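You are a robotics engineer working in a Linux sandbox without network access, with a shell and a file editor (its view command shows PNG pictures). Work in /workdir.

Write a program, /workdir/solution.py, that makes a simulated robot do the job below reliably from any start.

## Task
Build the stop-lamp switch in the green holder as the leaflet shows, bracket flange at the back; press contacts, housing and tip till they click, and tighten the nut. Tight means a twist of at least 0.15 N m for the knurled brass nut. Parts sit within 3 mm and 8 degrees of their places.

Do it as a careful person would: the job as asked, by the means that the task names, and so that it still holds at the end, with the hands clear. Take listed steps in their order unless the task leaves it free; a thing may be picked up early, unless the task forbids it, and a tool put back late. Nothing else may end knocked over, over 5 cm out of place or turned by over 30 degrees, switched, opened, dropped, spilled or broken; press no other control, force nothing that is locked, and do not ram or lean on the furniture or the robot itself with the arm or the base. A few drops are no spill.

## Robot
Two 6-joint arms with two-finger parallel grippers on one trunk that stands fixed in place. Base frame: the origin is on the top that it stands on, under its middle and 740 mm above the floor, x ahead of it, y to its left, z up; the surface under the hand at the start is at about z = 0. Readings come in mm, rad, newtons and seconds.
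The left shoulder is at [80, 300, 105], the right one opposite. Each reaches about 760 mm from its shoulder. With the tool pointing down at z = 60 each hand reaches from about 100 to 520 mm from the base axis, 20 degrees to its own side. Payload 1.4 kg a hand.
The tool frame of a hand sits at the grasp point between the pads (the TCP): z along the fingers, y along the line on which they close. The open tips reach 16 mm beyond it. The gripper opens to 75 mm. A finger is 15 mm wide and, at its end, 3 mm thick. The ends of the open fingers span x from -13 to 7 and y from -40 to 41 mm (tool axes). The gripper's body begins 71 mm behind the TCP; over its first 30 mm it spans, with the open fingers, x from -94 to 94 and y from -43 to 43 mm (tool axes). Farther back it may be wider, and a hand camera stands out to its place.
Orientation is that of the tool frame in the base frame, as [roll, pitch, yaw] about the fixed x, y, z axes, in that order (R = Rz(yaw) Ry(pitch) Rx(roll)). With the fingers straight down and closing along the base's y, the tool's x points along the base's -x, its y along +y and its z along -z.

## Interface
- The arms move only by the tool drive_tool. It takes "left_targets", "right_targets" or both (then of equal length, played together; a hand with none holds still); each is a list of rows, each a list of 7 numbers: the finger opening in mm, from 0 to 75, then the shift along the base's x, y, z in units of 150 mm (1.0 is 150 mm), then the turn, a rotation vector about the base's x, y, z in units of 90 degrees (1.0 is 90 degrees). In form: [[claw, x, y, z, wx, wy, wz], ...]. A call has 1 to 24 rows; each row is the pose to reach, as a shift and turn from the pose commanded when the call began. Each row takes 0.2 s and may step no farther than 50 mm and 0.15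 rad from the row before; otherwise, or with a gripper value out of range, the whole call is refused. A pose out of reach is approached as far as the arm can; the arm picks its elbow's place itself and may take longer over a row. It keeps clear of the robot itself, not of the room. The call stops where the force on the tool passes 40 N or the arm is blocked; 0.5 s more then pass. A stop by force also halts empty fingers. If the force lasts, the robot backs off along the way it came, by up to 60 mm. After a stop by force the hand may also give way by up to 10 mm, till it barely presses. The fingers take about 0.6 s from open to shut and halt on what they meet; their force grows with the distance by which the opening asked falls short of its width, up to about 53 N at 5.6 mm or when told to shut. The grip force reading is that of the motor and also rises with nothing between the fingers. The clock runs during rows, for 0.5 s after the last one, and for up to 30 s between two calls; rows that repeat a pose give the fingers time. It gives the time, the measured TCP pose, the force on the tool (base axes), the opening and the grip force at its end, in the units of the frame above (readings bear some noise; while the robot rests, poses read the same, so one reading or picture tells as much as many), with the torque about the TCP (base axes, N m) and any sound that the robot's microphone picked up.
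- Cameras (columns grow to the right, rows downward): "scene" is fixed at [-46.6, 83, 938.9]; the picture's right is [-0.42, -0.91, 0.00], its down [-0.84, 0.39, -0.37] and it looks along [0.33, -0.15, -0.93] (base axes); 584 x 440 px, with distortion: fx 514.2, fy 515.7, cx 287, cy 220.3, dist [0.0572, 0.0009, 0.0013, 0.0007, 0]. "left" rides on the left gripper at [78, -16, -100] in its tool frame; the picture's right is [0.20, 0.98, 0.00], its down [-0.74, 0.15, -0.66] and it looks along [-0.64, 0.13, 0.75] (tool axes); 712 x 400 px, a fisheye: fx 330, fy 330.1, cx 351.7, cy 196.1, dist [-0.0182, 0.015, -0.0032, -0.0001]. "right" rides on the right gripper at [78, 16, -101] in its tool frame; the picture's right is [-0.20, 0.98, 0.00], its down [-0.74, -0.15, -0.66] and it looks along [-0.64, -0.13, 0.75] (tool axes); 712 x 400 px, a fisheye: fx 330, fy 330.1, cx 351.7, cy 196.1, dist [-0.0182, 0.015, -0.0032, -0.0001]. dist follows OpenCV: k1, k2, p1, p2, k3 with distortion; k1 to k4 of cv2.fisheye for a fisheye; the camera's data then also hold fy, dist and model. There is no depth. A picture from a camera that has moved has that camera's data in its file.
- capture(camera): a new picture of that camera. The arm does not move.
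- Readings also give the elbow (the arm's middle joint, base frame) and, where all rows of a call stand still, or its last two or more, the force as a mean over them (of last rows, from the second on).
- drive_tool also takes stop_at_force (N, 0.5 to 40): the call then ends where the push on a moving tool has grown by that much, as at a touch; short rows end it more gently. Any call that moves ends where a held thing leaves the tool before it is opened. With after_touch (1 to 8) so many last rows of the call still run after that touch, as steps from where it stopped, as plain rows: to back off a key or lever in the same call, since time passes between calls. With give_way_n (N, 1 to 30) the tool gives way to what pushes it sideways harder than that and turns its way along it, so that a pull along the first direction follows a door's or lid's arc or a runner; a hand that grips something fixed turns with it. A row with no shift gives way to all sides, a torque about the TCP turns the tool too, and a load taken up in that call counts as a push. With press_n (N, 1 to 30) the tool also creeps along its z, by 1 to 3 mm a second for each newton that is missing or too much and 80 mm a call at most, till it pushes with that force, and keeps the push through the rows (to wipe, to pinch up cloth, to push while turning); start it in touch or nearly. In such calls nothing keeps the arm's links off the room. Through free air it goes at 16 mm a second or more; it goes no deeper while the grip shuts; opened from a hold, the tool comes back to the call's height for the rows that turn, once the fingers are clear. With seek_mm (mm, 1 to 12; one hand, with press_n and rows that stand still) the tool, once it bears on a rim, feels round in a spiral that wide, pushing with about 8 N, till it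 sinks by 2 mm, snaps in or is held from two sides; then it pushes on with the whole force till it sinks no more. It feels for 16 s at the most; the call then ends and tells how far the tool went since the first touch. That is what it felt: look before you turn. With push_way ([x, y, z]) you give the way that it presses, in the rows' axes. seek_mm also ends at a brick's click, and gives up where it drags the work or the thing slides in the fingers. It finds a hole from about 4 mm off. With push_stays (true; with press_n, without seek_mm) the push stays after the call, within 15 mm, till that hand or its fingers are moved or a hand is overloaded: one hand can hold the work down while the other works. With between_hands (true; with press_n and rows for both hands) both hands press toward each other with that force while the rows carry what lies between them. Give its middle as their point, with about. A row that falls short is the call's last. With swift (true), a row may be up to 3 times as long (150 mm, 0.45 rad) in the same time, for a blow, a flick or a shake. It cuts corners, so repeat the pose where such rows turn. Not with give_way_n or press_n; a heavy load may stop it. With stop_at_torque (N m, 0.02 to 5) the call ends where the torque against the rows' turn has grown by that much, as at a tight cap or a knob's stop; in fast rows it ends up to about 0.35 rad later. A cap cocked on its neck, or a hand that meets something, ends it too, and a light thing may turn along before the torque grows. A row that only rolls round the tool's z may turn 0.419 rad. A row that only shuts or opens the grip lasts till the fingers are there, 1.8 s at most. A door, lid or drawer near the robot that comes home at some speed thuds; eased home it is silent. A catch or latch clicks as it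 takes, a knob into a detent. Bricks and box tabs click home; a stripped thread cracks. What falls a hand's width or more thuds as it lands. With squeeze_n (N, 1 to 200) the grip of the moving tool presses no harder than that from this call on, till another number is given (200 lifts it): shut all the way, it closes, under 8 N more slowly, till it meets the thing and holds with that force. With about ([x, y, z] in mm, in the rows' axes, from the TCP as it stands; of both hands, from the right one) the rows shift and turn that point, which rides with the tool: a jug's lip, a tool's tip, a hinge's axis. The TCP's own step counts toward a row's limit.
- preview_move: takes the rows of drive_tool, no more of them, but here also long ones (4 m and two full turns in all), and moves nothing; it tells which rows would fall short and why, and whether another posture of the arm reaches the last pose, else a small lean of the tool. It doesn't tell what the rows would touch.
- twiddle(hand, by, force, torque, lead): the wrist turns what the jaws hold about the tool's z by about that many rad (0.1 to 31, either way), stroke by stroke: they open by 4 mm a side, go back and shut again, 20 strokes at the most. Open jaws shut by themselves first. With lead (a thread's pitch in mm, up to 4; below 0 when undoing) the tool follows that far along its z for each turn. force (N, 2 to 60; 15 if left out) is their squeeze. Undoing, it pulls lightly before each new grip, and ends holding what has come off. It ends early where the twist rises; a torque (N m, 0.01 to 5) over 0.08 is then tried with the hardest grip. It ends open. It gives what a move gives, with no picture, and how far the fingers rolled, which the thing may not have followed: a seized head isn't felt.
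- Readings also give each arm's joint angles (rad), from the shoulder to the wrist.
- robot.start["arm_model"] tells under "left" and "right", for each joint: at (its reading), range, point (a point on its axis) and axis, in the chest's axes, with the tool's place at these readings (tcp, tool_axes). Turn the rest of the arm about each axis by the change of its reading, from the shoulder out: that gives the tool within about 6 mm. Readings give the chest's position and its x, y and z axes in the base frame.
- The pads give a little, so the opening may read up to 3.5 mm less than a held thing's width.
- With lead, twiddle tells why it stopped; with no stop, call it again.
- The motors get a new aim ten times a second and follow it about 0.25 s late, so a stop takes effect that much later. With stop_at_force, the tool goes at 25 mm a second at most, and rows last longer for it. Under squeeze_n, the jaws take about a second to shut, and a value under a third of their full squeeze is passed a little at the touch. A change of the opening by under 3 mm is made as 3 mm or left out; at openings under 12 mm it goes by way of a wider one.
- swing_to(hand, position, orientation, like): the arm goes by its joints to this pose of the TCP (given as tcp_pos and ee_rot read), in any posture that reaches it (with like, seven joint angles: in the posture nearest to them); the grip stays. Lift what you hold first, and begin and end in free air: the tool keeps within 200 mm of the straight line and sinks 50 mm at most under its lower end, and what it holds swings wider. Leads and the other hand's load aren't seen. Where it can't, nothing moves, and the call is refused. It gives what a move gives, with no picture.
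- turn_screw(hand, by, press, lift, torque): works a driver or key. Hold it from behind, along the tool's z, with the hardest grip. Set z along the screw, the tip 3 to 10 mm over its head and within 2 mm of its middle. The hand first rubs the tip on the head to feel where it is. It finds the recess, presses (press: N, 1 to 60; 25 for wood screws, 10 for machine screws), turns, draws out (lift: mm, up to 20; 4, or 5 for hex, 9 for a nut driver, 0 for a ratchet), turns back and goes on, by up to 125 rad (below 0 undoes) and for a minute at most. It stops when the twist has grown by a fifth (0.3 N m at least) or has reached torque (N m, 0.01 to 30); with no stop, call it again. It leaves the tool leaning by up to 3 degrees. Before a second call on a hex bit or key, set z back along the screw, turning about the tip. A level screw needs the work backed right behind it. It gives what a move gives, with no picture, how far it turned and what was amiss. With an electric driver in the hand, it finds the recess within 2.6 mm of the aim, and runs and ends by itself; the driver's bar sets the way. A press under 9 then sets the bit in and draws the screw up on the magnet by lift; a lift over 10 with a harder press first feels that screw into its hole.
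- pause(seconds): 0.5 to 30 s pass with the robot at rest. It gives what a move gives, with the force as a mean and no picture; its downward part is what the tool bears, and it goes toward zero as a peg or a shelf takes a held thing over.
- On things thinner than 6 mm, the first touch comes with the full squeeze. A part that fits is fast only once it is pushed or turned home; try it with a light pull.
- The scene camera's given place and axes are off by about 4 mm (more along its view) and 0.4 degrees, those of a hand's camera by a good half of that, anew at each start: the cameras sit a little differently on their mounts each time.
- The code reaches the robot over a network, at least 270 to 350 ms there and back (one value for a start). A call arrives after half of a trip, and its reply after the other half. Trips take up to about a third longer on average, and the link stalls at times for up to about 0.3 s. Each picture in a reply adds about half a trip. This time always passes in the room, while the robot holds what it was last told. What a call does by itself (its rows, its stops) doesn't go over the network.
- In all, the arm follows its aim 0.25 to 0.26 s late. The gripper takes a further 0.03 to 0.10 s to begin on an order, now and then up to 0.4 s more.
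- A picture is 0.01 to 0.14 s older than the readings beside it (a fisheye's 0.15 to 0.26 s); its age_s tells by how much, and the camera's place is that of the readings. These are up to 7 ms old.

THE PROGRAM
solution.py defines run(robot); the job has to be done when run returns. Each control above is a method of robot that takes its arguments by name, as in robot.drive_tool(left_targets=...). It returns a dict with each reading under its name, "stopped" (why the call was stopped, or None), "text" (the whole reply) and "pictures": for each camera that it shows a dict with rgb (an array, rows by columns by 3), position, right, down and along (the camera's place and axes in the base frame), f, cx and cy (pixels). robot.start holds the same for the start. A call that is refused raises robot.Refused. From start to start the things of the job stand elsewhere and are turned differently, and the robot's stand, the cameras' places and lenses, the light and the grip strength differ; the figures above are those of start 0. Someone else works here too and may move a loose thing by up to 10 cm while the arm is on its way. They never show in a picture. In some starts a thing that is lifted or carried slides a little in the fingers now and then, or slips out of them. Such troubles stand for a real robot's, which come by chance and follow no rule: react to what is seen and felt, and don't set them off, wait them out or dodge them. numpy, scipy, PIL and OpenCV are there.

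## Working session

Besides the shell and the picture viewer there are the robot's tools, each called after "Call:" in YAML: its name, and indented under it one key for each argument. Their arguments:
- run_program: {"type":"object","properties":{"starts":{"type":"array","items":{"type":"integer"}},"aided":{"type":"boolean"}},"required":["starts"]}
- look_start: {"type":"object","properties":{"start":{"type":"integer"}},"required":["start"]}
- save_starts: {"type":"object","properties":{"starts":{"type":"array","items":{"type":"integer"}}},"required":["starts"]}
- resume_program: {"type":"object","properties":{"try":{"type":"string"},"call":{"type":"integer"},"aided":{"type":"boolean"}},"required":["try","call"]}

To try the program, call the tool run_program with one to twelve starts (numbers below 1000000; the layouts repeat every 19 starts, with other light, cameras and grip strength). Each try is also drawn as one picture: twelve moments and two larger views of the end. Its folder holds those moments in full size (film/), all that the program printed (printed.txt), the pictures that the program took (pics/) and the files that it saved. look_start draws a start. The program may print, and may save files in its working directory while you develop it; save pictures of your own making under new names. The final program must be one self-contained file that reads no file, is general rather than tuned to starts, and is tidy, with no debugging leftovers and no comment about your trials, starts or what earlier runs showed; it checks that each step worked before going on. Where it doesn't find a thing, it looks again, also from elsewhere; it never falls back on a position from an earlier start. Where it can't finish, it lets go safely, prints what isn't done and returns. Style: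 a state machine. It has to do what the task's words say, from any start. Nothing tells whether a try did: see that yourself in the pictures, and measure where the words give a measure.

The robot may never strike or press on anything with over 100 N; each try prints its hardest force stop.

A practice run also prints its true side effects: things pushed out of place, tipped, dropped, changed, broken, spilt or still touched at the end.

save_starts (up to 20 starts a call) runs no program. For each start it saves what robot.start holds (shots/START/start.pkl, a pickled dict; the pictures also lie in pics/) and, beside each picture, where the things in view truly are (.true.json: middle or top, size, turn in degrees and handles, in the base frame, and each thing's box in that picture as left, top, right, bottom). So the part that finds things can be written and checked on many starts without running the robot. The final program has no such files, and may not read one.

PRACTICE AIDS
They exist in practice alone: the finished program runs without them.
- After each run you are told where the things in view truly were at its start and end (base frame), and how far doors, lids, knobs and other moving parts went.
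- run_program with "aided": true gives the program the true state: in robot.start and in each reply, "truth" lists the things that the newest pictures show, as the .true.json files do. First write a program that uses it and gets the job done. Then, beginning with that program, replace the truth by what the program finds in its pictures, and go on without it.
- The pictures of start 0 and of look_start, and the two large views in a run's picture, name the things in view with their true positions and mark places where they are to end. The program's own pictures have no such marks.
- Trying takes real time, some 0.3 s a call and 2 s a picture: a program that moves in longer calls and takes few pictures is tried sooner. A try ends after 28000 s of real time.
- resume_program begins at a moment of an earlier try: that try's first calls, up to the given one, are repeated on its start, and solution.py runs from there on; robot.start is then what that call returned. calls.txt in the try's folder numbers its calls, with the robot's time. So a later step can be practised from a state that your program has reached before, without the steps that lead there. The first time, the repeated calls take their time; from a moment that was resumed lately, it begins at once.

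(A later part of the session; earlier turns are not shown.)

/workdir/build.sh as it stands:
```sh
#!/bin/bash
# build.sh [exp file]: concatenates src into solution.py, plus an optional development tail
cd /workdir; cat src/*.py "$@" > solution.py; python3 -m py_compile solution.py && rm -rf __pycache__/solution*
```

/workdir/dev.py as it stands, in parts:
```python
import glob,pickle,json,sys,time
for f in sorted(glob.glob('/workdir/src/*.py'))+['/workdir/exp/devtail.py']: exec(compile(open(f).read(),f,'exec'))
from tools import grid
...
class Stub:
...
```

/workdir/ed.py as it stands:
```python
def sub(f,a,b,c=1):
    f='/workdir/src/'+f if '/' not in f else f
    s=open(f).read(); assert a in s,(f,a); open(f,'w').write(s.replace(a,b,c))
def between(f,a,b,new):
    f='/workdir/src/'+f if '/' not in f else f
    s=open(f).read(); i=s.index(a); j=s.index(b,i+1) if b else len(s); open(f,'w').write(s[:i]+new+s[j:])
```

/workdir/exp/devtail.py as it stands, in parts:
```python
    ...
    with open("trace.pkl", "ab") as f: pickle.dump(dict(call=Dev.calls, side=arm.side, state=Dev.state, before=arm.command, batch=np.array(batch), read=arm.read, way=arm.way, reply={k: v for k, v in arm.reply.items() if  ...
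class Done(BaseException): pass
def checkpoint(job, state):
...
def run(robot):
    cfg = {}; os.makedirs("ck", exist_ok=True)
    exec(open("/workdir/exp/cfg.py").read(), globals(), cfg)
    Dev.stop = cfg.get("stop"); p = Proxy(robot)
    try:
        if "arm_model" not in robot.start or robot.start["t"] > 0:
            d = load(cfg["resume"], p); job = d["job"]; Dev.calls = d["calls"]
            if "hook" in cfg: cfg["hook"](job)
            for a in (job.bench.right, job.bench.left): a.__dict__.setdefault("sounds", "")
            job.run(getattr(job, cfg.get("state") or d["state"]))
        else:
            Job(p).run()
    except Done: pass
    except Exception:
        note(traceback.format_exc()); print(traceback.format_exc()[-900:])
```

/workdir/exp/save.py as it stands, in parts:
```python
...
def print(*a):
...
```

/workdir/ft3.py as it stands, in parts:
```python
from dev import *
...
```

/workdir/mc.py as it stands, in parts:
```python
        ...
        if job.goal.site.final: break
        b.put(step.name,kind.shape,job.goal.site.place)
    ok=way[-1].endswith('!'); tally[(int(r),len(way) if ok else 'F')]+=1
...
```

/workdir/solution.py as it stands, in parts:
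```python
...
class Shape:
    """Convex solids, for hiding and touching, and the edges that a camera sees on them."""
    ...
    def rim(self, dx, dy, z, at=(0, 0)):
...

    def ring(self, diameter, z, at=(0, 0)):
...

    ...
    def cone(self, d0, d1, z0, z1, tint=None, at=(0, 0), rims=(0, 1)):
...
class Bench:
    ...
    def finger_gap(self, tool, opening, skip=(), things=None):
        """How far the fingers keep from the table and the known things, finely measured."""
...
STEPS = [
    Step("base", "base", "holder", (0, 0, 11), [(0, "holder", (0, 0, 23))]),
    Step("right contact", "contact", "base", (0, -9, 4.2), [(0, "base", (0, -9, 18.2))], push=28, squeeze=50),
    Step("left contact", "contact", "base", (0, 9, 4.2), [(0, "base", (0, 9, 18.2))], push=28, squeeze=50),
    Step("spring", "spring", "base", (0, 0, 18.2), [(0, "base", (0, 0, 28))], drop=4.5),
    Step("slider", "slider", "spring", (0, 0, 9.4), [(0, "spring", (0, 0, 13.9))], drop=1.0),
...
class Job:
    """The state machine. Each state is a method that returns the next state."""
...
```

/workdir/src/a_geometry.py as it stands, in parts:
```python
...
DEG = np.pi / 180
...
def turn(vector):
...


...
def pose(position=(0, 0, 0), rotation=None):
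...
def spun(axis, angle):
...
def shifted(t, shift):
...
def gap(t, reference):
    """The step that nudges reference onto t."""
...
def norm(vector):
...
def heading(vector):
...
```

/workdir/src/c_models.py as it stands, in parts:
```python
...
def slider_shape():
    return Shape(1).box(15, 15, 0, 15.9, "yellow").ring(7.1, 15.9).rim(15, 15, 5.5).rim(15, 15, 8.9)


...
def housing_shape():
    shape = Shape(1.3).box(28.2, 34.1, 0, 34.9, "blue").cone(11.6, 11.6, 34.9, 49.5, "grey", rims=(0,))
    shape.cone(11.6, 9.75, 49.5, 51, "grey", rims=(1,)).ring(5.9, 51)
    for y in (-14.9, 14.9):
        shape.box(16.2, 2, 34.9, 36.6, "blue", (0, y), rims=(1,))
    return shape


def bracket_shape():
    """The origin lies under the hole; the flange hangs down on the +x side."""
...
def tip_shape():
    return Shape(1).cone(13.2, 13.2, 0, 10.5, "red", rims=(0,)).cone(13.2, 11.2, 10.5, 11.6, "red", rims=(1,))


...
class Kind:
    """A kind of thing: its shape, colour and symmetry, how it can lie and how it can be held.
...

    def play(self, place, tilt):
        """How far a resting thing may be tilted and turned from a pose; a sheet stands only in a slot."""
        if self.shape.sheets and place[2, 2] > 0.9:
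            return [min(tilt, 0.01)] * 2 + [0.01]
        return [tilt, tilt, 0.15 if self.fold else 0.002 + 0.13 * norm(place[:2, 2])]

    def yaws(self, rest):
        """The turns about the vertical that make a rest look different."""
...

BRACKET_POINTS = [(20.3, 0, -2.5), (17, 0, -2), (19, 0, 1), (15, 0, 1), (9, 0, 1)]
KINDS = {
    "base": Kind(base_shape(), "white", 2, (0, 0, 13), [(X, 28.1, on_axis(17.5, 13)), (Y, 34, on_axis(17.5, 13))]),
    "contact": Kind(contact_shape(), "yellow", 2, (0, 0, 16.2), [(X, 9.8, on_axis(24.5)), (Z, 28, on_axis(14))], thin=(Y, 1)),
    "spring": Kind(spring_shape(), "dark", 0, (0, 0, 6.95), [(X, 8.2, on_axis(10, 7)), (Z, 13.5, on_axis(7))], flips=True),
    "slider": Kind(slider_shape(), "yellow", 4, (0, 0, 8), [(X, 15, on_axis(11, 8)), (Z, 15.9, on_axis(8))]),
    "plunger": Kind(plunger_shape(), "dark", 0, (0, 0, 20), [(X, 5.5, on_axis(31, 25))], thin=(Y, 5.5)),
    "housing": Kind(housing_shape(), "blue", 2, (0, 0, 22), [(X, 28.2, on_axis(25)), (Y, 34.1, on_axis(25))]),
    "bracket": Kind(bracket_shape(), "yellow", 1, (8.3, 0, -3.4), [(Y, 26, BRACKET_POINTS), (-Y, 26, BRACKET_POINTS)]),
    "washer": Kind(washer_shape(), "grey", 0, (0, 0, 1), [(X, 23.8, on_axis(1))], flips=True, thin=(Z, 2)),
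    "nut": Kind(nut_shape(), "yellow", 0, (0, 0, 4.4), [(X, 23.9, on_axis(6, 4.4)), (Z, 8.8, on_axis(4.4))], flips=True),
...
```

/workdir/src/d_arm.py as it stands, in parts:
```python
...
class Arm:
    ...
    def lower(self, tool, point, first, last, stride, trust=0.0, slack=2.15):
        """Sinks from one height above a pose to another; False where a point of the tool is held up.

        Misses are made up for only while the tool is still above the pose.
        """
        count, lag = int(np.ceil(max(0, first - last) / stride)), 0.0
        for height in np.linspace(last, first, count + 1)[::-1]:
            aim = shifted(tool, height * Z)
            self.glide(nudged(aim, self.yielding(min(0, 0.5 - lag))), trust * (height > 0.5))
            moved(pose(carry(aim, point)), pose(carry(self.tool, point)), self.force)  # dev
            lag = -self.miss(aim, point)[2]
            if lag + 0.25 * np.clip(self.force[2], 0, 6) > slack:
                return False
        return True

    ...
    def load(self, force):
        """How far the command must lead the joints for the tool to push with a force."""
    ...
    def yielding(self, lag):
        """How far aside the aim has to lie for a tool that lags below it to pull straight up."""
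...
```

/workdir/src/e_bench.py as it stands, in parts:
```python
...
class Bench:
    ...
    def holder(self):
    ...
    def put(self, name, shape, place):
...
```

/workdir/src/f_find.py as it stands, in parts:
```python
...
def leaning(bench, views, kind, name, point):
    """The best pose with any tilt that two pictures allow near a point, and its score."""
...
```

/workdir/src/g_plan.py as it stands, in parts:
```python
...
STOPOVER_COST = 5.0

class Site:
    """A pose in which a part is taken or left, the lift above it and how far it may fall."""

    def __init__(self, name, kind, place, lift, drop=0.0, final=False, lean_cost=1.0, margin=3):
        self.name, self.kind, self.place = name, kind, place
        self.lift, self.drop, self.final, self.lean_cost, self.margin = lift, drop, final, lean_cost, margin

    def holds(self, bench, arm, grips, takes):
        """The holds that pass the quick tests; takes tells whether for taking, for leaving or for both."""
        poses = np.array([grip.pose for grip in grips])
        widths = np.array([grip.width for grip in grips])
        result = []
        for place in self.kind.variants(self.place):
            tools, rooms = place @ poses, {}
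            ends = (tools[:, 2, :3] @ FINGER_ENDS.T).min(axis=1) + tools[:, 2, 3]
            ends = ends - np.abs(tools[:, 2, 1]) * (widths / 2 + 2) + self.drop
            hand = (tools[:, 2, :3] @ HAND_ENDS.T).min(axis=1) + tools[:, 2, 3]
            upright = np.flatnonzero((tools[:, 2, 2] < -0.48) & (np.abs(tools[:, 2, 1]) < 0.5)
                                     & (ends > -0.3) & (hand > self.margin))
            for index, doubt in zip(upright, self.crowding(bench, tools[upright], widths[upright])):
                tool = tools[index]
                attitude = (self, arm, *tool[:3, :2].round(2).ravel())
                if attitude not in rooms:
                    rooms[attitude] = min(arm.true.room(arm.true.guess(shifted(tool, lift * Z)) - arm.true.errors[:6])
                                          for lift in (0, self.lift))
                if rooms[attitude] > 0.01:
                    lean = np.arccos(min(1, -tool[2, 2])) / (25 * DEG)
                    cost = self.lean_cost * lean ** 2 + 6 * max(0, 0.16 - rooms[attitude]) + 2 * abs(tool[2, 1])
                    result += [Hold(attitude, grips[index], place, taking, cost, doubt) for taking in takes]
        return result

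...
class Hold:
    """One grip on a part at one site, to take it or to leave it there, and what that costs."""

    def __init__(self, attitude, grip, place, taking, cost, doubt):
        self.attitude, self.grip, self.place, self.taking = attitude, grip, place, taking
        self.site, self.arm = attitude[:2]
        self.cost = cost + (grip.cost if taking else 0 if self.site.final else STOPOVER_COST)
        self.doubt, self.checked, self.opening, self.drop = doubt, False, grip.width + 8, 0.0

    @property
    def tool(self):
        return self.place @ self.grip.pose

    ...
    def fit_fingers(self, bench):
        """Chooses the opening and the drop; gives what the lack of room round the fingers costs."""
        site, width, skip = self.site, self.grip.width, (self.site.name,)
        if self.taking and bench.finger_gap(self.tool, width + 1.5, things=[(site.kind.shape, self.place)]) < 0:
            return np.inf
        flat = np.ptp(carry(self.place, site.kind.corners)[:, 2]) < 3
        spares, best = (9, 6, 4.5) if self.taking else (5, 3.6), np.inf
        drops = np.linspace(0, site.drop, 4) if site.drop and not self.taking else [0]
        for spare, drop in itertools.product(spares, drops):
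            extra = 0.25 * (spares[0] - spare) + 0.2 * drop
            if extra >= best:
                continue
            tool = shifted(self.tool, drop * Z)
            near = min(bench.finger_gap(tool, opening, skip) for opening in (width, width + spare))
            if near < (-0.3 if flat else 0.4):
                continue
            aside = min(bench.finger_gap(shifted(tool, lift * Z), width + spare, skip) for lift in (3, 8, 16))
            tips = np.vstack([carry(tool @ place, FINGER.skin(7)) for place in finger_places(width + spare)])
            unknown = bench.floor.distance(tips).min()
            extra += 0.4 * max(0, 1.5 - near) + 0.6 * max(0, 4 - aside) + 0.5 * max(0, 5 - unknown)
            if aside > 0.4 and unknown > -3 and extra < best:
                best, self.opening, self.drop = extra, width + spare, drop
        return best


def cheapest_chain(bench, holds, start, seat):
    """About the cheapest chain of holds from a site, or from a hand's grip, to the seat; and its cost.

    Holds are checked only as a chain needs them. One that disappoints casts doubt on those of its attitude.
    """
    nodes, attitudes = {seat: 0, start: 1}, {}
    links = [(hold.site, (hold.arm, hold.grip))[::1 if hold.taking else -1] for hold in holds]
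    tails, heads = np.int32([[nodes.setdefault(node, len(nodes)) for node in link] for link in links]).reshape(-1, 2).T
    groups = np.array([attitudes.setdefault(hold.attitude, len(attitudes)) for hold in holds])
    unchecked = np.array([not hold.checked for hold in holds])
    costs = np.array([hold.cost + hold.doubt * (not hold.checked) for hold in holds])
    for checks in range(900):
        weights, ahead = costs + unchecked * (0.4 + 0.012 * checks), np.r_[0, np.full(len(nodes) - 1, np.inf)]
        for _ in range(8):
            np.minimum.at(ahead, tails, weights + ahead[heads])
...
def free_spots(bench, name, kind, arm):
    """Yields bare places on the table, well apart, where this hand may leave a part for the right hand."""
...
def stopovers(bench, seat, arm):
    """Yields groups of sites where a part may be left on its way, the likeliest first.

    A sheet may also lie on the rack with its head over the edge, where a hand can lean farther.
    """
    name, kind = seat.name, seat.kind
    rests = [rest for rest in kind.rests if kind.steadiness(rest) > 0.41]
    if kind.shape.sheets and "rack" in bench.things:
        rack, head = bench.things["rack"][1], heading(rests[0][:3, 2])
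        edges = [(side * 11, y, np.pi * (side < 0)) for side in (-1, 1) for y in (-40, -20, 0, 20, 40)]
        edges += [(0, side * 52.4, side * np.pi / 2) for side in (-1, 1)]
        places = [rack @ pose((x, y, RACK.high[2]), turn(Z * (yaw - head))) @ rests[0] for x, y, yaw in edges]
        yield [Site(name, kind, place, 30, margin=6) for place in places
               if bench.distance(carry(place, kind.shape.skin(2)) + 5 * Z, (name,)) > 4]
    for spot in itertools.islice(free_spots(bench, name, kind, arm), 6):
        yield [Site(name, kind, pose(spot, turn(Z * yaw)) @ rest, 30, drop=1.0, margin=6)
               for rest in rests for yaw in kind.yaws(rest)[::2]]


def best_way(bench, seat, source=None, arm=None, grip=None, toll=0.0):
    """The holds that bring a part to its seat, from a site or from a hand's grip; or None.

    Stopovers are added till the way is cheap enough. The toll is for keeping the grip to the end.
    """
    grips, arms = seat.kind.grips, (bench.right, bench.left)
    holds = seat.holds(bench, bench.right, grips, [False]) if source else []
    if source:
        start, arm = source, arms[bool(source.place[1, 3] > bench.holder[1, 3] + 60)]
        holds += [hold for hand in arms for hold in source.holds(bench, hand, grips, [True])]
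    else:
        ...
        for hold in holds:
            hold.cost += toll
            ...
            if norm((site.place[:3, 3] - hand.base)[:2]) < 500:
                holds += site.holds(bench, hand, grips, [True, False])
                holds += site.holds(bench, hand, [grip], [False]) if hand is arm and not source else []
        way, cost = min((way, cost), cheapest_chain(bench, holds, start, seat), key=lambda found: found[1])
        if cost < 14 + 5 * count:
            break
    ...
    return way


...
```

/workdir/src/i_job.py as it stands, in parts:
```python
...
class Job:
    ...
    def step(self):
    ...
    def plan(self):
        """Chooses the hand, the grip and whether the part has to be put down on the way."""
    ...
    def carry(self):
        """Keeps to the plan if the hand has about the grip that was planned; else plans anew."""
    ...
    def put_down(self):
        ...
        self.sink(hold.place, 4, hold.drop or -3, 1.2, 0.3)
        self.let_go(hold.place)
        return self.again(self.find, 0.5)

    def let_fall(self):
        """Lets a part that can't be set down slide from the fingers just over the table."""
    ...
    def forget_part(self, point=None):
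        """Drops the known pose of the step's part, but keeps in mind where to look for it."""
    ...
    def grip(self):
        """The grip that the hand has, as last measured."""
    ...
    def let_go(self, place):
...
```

```bash
cd /workdir && cat > p.py <<'EOF'
from ed import *
sub('c_models.py','''    def play(self, place, tilt):''','''    def tilts(self, rest):
        """Poses, standing on an edge, from which the thing falls back into a rest."""
        corners, height = carry(rest, self.corners), carry(rest, self.centre)[2]
        feet, across = corners[corners[:, 2] < 0.25], heading(rest[:3, np.abs(rest[2, :3]).argmin()])
        poses = []
        for way in (turn(Z * (across + quarter * np.pi / 2)) @ X for quarter in range(4)):
            most = min(50 * DEG, np.arctan2((feet @ way).max(), height) - 13 * DEG)
            for angle in [16 * DEG] * int(most > 25 * DEG) + [most] * int(most > 8 * DEG):
                tilted = spun(np.cross(Z, way), angle) @ rest
                poses.append(shifted(tilted, -carry(tilted, self.corners)[:, 2].min() * Z))
        return poses

    def play(self, place, tilt):''')
sub('c_models.py','(-Y, 26, BRACKET_POINTS)]),','(-Y, 26, BRACKET_POINTS), (X, 32, [(2, 8, 1), (2, -8, 1)])]),')
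sub('c_models.py','Kind(bracket_shape(), "yellow", 1, (8.3, 0, -3.4), [','Kind(bracket_shape(), "yellow", 1, (8.3, 0, -3.4),\n                    [')
between('g_plan.py','class Site','    def holds','''class Site:
    """A pose in which a part is taken or left, the lift above it and how far it may fall.

    A part that is left on an edge tips over into another site.
    """

    def __init__(self, name, kind, place, lift, drop=0.0, final=False, lean_cost=1.0, margin=3, tips_to=None):
        self.name, self.kind, self.place, self.tips_to = name, kind, place, tips_to
        self.lift, self.drop, self.final, self.lean_cost, self.margin = lift, drop, final, lean_cost, margin
        self.toll = 0 if final else STOPOVER_COST
        if tips_to:
            self.toll += 1.5 + 3 * norm(gap(place, tips_to.place)[3:])

''')
sub('g_plan.py','(grip.cost if taking else 0 if self.site.final else STOPOVER_COST)','(grip.cost if taking else self.site.toll)')
sub('g_plan.py','(9, 6, 4.5) if self.taking else (5, 3.6)','(9, 6, 4.5) if self.taking or site.tips_to else (5, 3.6)')
sub('g_plan.py','links = [(hold.site, (hold.arm','links = [(hold.site.tips_to or hold.site, (hold.arm')
between('g_plan.py','    for spot in itertools.islice(free_spots','def best_way','''    for spot in itertools.islice(free_spots(bench, name, kind, arm), 5):
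        frames = [(rest, pose(spot, turn(Z * yaw))) for rest in rests for yaw in kind.yaws(rest)[::2]]
        sites = [Site(name, kind, frame @ rest, 30, drop=1.0, margin=6) for rest, frame in frames]
        yield sites
        yield [Site(name, kind, frame @ tilted, 30, drop=1.0, margin=6, tips_to=site)
               for site, (rest, frame) in zip(sites, frames) for tilted in kind.tilts(rest)]


''')
sub('g_plan.py','holds += site.holds(bench, hand, grips, [True, False])','holds += site.holds(bench, hand, grips, [False] if site.tips_to else [True, False])')
sub('g_plan.py','if cost < 14 + 5 * count:','if cost < 14 + 7 * count:')
sub('i_job.py','''        self.let_go(hold.place)
''','''        self.let_go(hold.place)
        if hold.site.tips_to:
            self.forget_part()
''')
sub('mc.py' if 0 else '/workdir/mc.py','b.put(step.name,kind.shape,job.goal.site.place)','b.put(step.name,kind.shape,(job.goal.site.tips_to or job.goal.site).place); way[-1]+="t"*bool(job.goal.site.tips_to)')
EOF
python3 p.py; (timeout 560 python3 -u mc.py bracket 10 1 -v > m1.log 2>&1 &); timeout 560 python3 -u mc.py base 12 1 -v > m2.log 2>&1; cat m2.log; sleep 5; cat m1.log
```

```text
021_start20 rest 2 <53.6 -29.1 12.3 t71 y170> gap10 ['l41>30', 'r0>0!'] 1s
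021_start21 rest 3 <79.7 -3.0 21.6 t137 y122> gap32 ['r17>47t', 'r22>38!'] 3s
021_start22 rest 5 <-49.9 -54.0 28.0 t180 y54> gap5 ['r23>20', 'r47>30', 'r45>15!'] 14s
021_start23 rest 3 <-51.9 -16.9 21.6 t137 y-68> gap4 ['r25>40t', 'r30>30!'] 6s
021_start24 rest 2 <21.5 83.2 12.3 t71 y-49> gap6 ['r41>30!'] 0s
021_start25 rest 2 <74.0 135.5 12.3 t71 y-176> gap60 ['l41>30', 'r0>0!'] 1s
024_start26 rest 2 <-159.9 55.3 12.2 t71 y-23> gap60 ['r41>30!'] 0s
024_start27 rest 0 <55.8 -77.1 0.0 t0 y77> gap15 ['r0>0!'] 0s
024_start28 rest 2 <-38.2 207.8 12.3 t71 y110> gap9 ['l26>45', 'r0>0!'] 1s
024_start29 rest 0 <-135.3 -95.0 0.0 t0 y-95> gap7 ['r0>0!'] 0s
024_start30 rest 1 <-162.5 -19.0 6.0 t60 y-29> gap10 ['r7>52!'] 1s
024_start31 rest 1 <41.4 -65.3 6.0 t60 y42> gap4 ['r45>15!'] 0s
base [0.54, 0.5, 0.27, 0.45, 0.37, 0.1] [((0, 1), 2), ((1, 1), 2), ((2, 1), 2), ((2, 2), 3), ((3, 2), 2), ((5, 3), 1)]
021_start20 rest 2 <-185.5 -89.3 18.0 t90 y6> gap34 ['r0>0', 'r37>41t', 'r34>0!'] 20s
021_start24 rest 2 <-76.0 -30.7 18.0 t90 y-32> gap24 ['r37>41t', 'r34>0!'] 10s
```

```bash
cd /workdir && (for p in slider housing; do timeout 280 python3 -u mc.py $p 8 1 -v; done > m2.log 2>&1); cat m1.log m2.log
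```

```text
021_start20 rest 2 <-185.5 -89.3 18.0 t90 y6> gap34 ['r0>0', 'r37>41t', 'r34>0!'] 20s
021_start24 rest 2 <-76.0 -30.7 18.0 t90 y-32> gap24 ['r37>41t', 'r34>0!'] 10s
021_start20 rest 1 <98.8 168.3 7.5 t90 y170> gap60 ['l30>30t', 'r0>0!'] 6s
021_start24 rest 1 <22.2 -172.9 7.5 t90 y-58> gap13 ['r45>45!'] 1s
021_start25 rest 2 <-69.7 15.1 15.9 t180 y53> gap27 ['l23>34t', 'r37>52!'] 9s
024_start27 rest 1 <-71.0 -5.0 7.5 t90 y113> gap22 ['l30>30t', 'r0>0!'] 6s
024_start28 rest 1 <-252.7 43.0 7.5 t90 y111> gap24 ['r37>52!'] 1s
024_start29 rest 1 <-12.1 114.2 7.5 t90 y-49> gap4 ['l30>30t', 'r0>0!'] 6s
024_start30 rest 1 <-105.5 94.4 7.5 t90 y25> gap15 ['r45>45!'] 1s
024_start31 rest 1 <9.8 -68.4 7.5 t90 y-31> gap20 ['r45>45!'] 1s
slider [0.94, 1.0, 0.95] [((1, 1), 4), ((1, 2), 3), ((2, 2), 1)]
021_start20 rest 1 <-66.8 -33.0 17.0 t90 y-178> gap21 ['l30>35t', 'r8>8!'] 5s
021_start24 rest 2 <-100.0 37.5 14.1 t90 y-32> gap1 ['l45>25t', 'r0>0!'] 5s
021_start25 rest 1 <135.7 -133.0 17.1 t90 y-149> gap60 ['r30>35t', 'r0>0!'] 5s
024_start27 rest 2 <15.9 -84.5 14.1 t90 y-49> gap16 ['r45>25t', 'r8>8!'] 3s
024_start28 rest 3 <-138.3 -140.9 51.0 t180 y59> gap40 ['l30>31t', 'r37>33t', 'r0>0!'] 10s
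024_start29 rest 1 <-102.5 -117.9 17.1 t90 y-37> gap15 ['r15>15', 'r30>35t', 'r8>8!'] 9s
024_start30 rest 3 <53.2 -2.2 51.0 t180 y-123> gap6 ['l38>23t', 'r22>48t', 'r0>0!'] 10s
024_start31 rest 3 <-139.8 33.5 51.0 t180 y-69> gap44 ['r30>31t', 'l37>33t', 'r0>0!'] 10s
housing [0.64, 0.76, 0.91, 0.16] [((1, 2), 2), ((1, 3), 1), ((2, 2), 2), ((3, 3), 3)]
```

```bash
cd /workdir && cat > t4.py <<'EOF'
from dev import *
import dev
job=load(sorted(glob.glob('runs/024_start27/ck/*bracket_plan*'))[0],Stub())['job'];b=job.bench;kind=KINDS['bracket']
cc=dev.cheapest_chain
def timed(bench,holds,start,seat):
    t=time.time();n=sum(h.checked for h in holds);r=cc(bench,holds,start,seat)
    print(len(holds),sum(h.checked for h in holds)-n,round(r[1],1),'%.0fs'%(time.time()-t),'total %.0f'%(time.time()-T0),flush=True)
    if time.time()-T0>100: sys.exit()
    return r
dev.cheapest_chain=timed
print([ (r[2,:3].round(2),len(kind.tilts(r))) for r in kind.rests],len(kind.grips))
T0=time.time()
b.put('bracket',kind.shape,pose(b.holder[:3,3]+[-120,0,0],turn(Z*1))@kind.rests[int(sys.argv[1])]);job.plan()
EOF
timeout 300 python3 t4.py 4 | cut -c1-900
```

```text
[(array([0.56, 0.  , 0.83]), 8), (array([0., 1., 0.]), 6), (array([-1.,  0.,  0.]), 7), (array([ 0., -1.,  0.]), 6), (array([ 0.,  0., -1.]), 8)] 1728
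258 0 inf 0s total 0
18486 0 inf 0s total 1
83225 539 inf 5s total 9
117705 172 inf 2s total 12
238462 92 inf 2s total 21
269964 115 inf 3s total 25
380287 10 inf 2s total 32
400269 930 inf 33s total 66
472830 267 inf 10s total 79
489560 86 inf 4s total 84
547407 0 inf 2s total 89
way inf 547407 2211Traceback (most recent call last):
  File "/workdir/t4.py", line 13, in <module>
    b.put('bracket',kind.shape,pose(b.holder[:3,3]+[-120,0,0],turn(Z*1))@kind.rests[int(sys.argv[1])]);job.plan()
                                                                                                       ~~~~~~~~^^
  File "/workdir/src/i_job.py", line 149, in plan
    raise Trouble("no grip fits")
dev.Trouble: no grip fits
```

```bash
cd /workdir && cat > p.py <<'EOF'
from ed import *
sub('c_models.py','(15, 0, 1), (9, 0, 1)]','(15, 0, 1), (9, 0, 1), (17, 0, -12)]')
sub('g_plan.py','frame @ tilted, 30, drop=1.0','frame @ tilted, 30, drop=5.0')
sub('g_plan.py','if cost < 14 + 7 * count:','if cost < 14 + 9 * count or len(holds) > 250000:')
sub('g_plan.py','''and what that costs."""
''','''and what that costs."""

    __slots__ = "attitude grip place taking site arm cost doubt checked opening drop".split()
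''')
EOF
python3 p.py; (timeout 300 python3 t4.py 1 | cut -c1-900 > m1.log 2>&1 &) ; timeout 300 python3 t4.py 4 | cut -c1-1200; sleep 10; cat m1.log
```

```text
[(array([0.56, 0.  , 0.83]), 8), (array([0., 1., 0.]), 6), (array([-1.,  0.,  0.]), 7), (array([ 0., -1.,  0.]), 6), (array([ 0.,  0., -1.]), 8)] 2016
354 0 inf 0s total 0
22162 0 inf 0s total 1
117196 363 43.9 6s total 13
158378 132 40.6 2s total 16
335209 82 31.5 3s total 26
way 31.5 335209 577 {right <-124.5 -7.5 2.0 t180 y58> c0.4 lean0 cl147 w26 o35 d0.0 tip[21.1  0.   0. ]} {right <-195.1 86.1 2.0 t180 y60> c5.0 lean0 cl150 w26 o31 d0.0 tip[21.1  0.   0. ]} {left <-195.1 86.1 2.0 t180 y60> c5.3 lean45 cl-30 w26 o35 d0.0 tip[13.3  0.  -9.4]} {left <-196.8 83.2 13.9 t84 y60> c15.1 lean51 cl150 w26 o35 d0.0 tip[13.3  0.  -9.4]} {right <-195.4 85.6 7.8 t34 y60> c5.1 lean34 cl150 w26 o35 d0.0 tip[19.8  0.   0.1]} {right <-0.2 0.5 60.5 t0 y3> c0.6 lean0 cl93 w26 o31 d1.5 tip[19.8  0.   0.1]}
[(array([0.56, 0.  , 0.83]), 8), (array([0., 1., 0.]), 6), (array([-1.,  0.,  0.]), 7), (array([ 0., -1.,  0.]), 6), (array([ 0.,  0., -1.]), 8)] 2016
308 0 inf 0s total 0
22116 0 inf 0s total 1
117150 96 24.0 3s total 10
158332 24 24.0 2s total 14
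way 24.0 158332 120 {right <-121.6 -9.3 13.0 t90 y58> c0.9 lean7 cl57 w32 o41 d0.0 tip[2.  3.4 1.2]} {right <-13.0 -299.6 14.4 t51 y17> c12.5 lean43 cl16 w32 o41 d0.0 tip[2.  3.4 1.2]} {right <-16.3 -295.7 7.8 t34 y40> c0.0 lean4 cl130 w26 o35 d0.0 tip[18.2  0.  -6.6]} {right <-18.4 -290.1 7.8 t34 y0> c5.2 lean4 cl90 w26 o31 d0.0 tip[18.2  0.  -6.6]} {right <-18.4 -290.1 7.8 t34 y0> c4.9 lean34 cl90 w26 o35 d0.0 tip[19.8  0.   0.1]} {right <-0.2 0.5 60.5 t0 y3> c0.6 lean0 cl93 w26 o31 d1.5 tip[19.8  0.   0.1]}
```

```bash
cd /workdir && cat > p.py <<'EOF'
from ed import *
sub('c_models.py','.ring(7.1, 15.9).rim(','.ring(7.1, 15.9).ring(9.6, 0).rim(')
sub('c_models.py','''    return Shape(1).cone(13.2, 13.2, 0, 10.5, "red", rims=(0,)).cone(13.2, 11.2, 10.5, 11.6, "red", rims=(1,))''','''    shape = Shape(1).cone(13.2, 13.2, 0, 10.5, "red", rims=(0,)).ring(6, 0)
    return shape.cone(13.2, 11.2, 10.5, 11.6, "red", rims=(1,))''')
sub('c_models.py','"grey", rims=(1,)).ring(5.9, 51)','"grey", rims=(1,)).ring(5.9, 51).rim(24.6, 30.5, 0)')
sub('/workdir/exp/devtail.py','''        else:
            Job(p).run()''','''        else:
            job = Job(p)
            if "patch" in cfg: cfg["patch"](job)
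            job.run()''')
EOF
python3 p.py
rm -rf bak/src_07; cp -r src bak/src_07; ./build.sh exp/devtail.py; python3 -m pyflakes solution.py 2>/dev/null | head; cat exp/cfg.py; free -m; ls fake.py
cat > t4.py <<'EOF'
from dev import *
job=load(glob.glob('runs/024_start31/ck/*washer_plan*')[0],Stub())['job'];b=job.bench;job.leads={s.name:[] for s in STEPS}
b.shunned=[];job.plan();h=job.hold
print([round(b.finger_gap(shifted(h.tool,l*Z),h.opening,('washer',)),1) for l in (-1.5,*range(6,34,3))])
a=b.right;print(a.yielding(2))
EOF
python3 t4.py | cut -c1-400
```

```text
               total        used        free      shared  buff/cache   available
Mem:            3984         676        2835          13         711        3308
Swap:              0           0           0
fake.py
Traceback (most recent call last):
  File "/workdir/t4.py", line 2, in <module>
    job=load(glob.glob('runs/024_start31/ck/*washer_plan*')[0],Stub())['job'];b=job.bench;job.leads={s.name:[] for s in STEPS}
        ~~~~^^^^^^^^^^^^^^^^^^^^^^^^^^^^^^^^^^^^^^^^^^^^^^^^^^^^^^^^^^
  File "/workdir/exp/devtail.py", line 66, in load
    u = _U(open(path, "rb")); u.robot = robot; u.reg = _registry(); return u.load()
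                                                                           ~~~~~~^^
AttributeError: 'Hold' object has no attribute '__dict__'. Did you mean: '__dir__'?
```

```bash
cd /workdir && cat > p.py <<'EOF'
from ed import *
sub('/workdir/exp/devtail.py','class Done(','''def _setstate(s, d):
    for k, v in (d[1] if isinstance(d, tuple) else d).items(): setattr(s, k, v)
Hold.__setstate__ = _setstate; Site.tips_to = None
class Done(''')
EOF
python3 p.py;./build.sh exp/devtail.py; python3 t4.py | cut -c1-400; sed -n 1,40p fake.py
```

```text
way 3.2 3264 32 {right <-51.2 -143.0 4.9 t0 y0> c2.7 lean7 cl0 w24 o33 d0.0 tip[0.  0.5 0.6]} {right <0.2 0.4 62.2 t0 y0> c0.5 lean8 cl1 w24 o29 d2.0 tip[0.  0.5 0.6]}
[-1.4, 5.5, 7.0, 8.0, 8.0, 8.0, 8.0, 8.0, 8.0, 8.0, 8.0]
[-1.36  2.16  0.    0.01  0.   -0.  ]
# kinematic stand-in for the robot: checks rows, no real pictures
from dev import *
class Fake:
    class Refused(Exception): pass
    def __init__(s,n):
        s.start=pickle.load(open(f'/workdir/shots/{n}/start.pkl','rb'));s.ch={k:Chain(s.start,k) for k in('left','right')}
        s.q={k:c.home.copy() for k,c in s.ch.items()};s.g={k:75. for k in s.q};s.t=0;s.calls=0
    def reply(s):
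        r=dict(t=s.t,stopped=None,text='')
        for k,c in s.ch.items():
            T=c.plain(s.q[k])[0];r.update({k+'_tcp_pos':T[:3,3],k+'_ee_rot':Rotation.from_matrix(T[:3,:3]).as_euler('xyz'),k+'_opening':s.g[k],k+'_joint angles':np.insert(s.q[k],2,0),k+'_contact_force':[0,0,0]})
        return r
    def drive_tool(s,**kw):
        s.calls+=1
        for k in s.q:
            rows=kw.get(k+'_targets')
            if not rows: continue
            assert len(rows)<=24
            T0=last=s.ch[k].plain(s.q[k])[0]
            for r in rows:
                T=nudged(T0,np.r_[np.array(r[1:4])*150,np.array(r[4:])*np.pi/2]);g=gap(T,last);last=T
                assert norm(g[:3])<=50 and norm(g[3:])<=.15,g
                s.q[k]=s.ch[k].solve(T,s.q[k]);s.g[k]=r[0];s.t+=.2
        return s.reply()
    def capture(s,camera):
        p=dict(s.start['pictures'][camera])
        if camera!='scene':
            T=s.ch[camera].plain(s.q[camera])[0]@Arm(s,camera).read_mount
            p.update(position=T[:3,3],right=T[:3,0],down=T[:3,1],along=T[:3,2])
        return dict(pictures={camera:p})
```

```bash
cd /workdir && sed -i 's/self.yielding(min(0, 0.5 - lag))/self.yielding(min(0, 0.8 - lag))/' src/d_arm.py && ./build.sh exp/devtail.py && cp src/* bak/src_07/
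```

```text
(no output)
```

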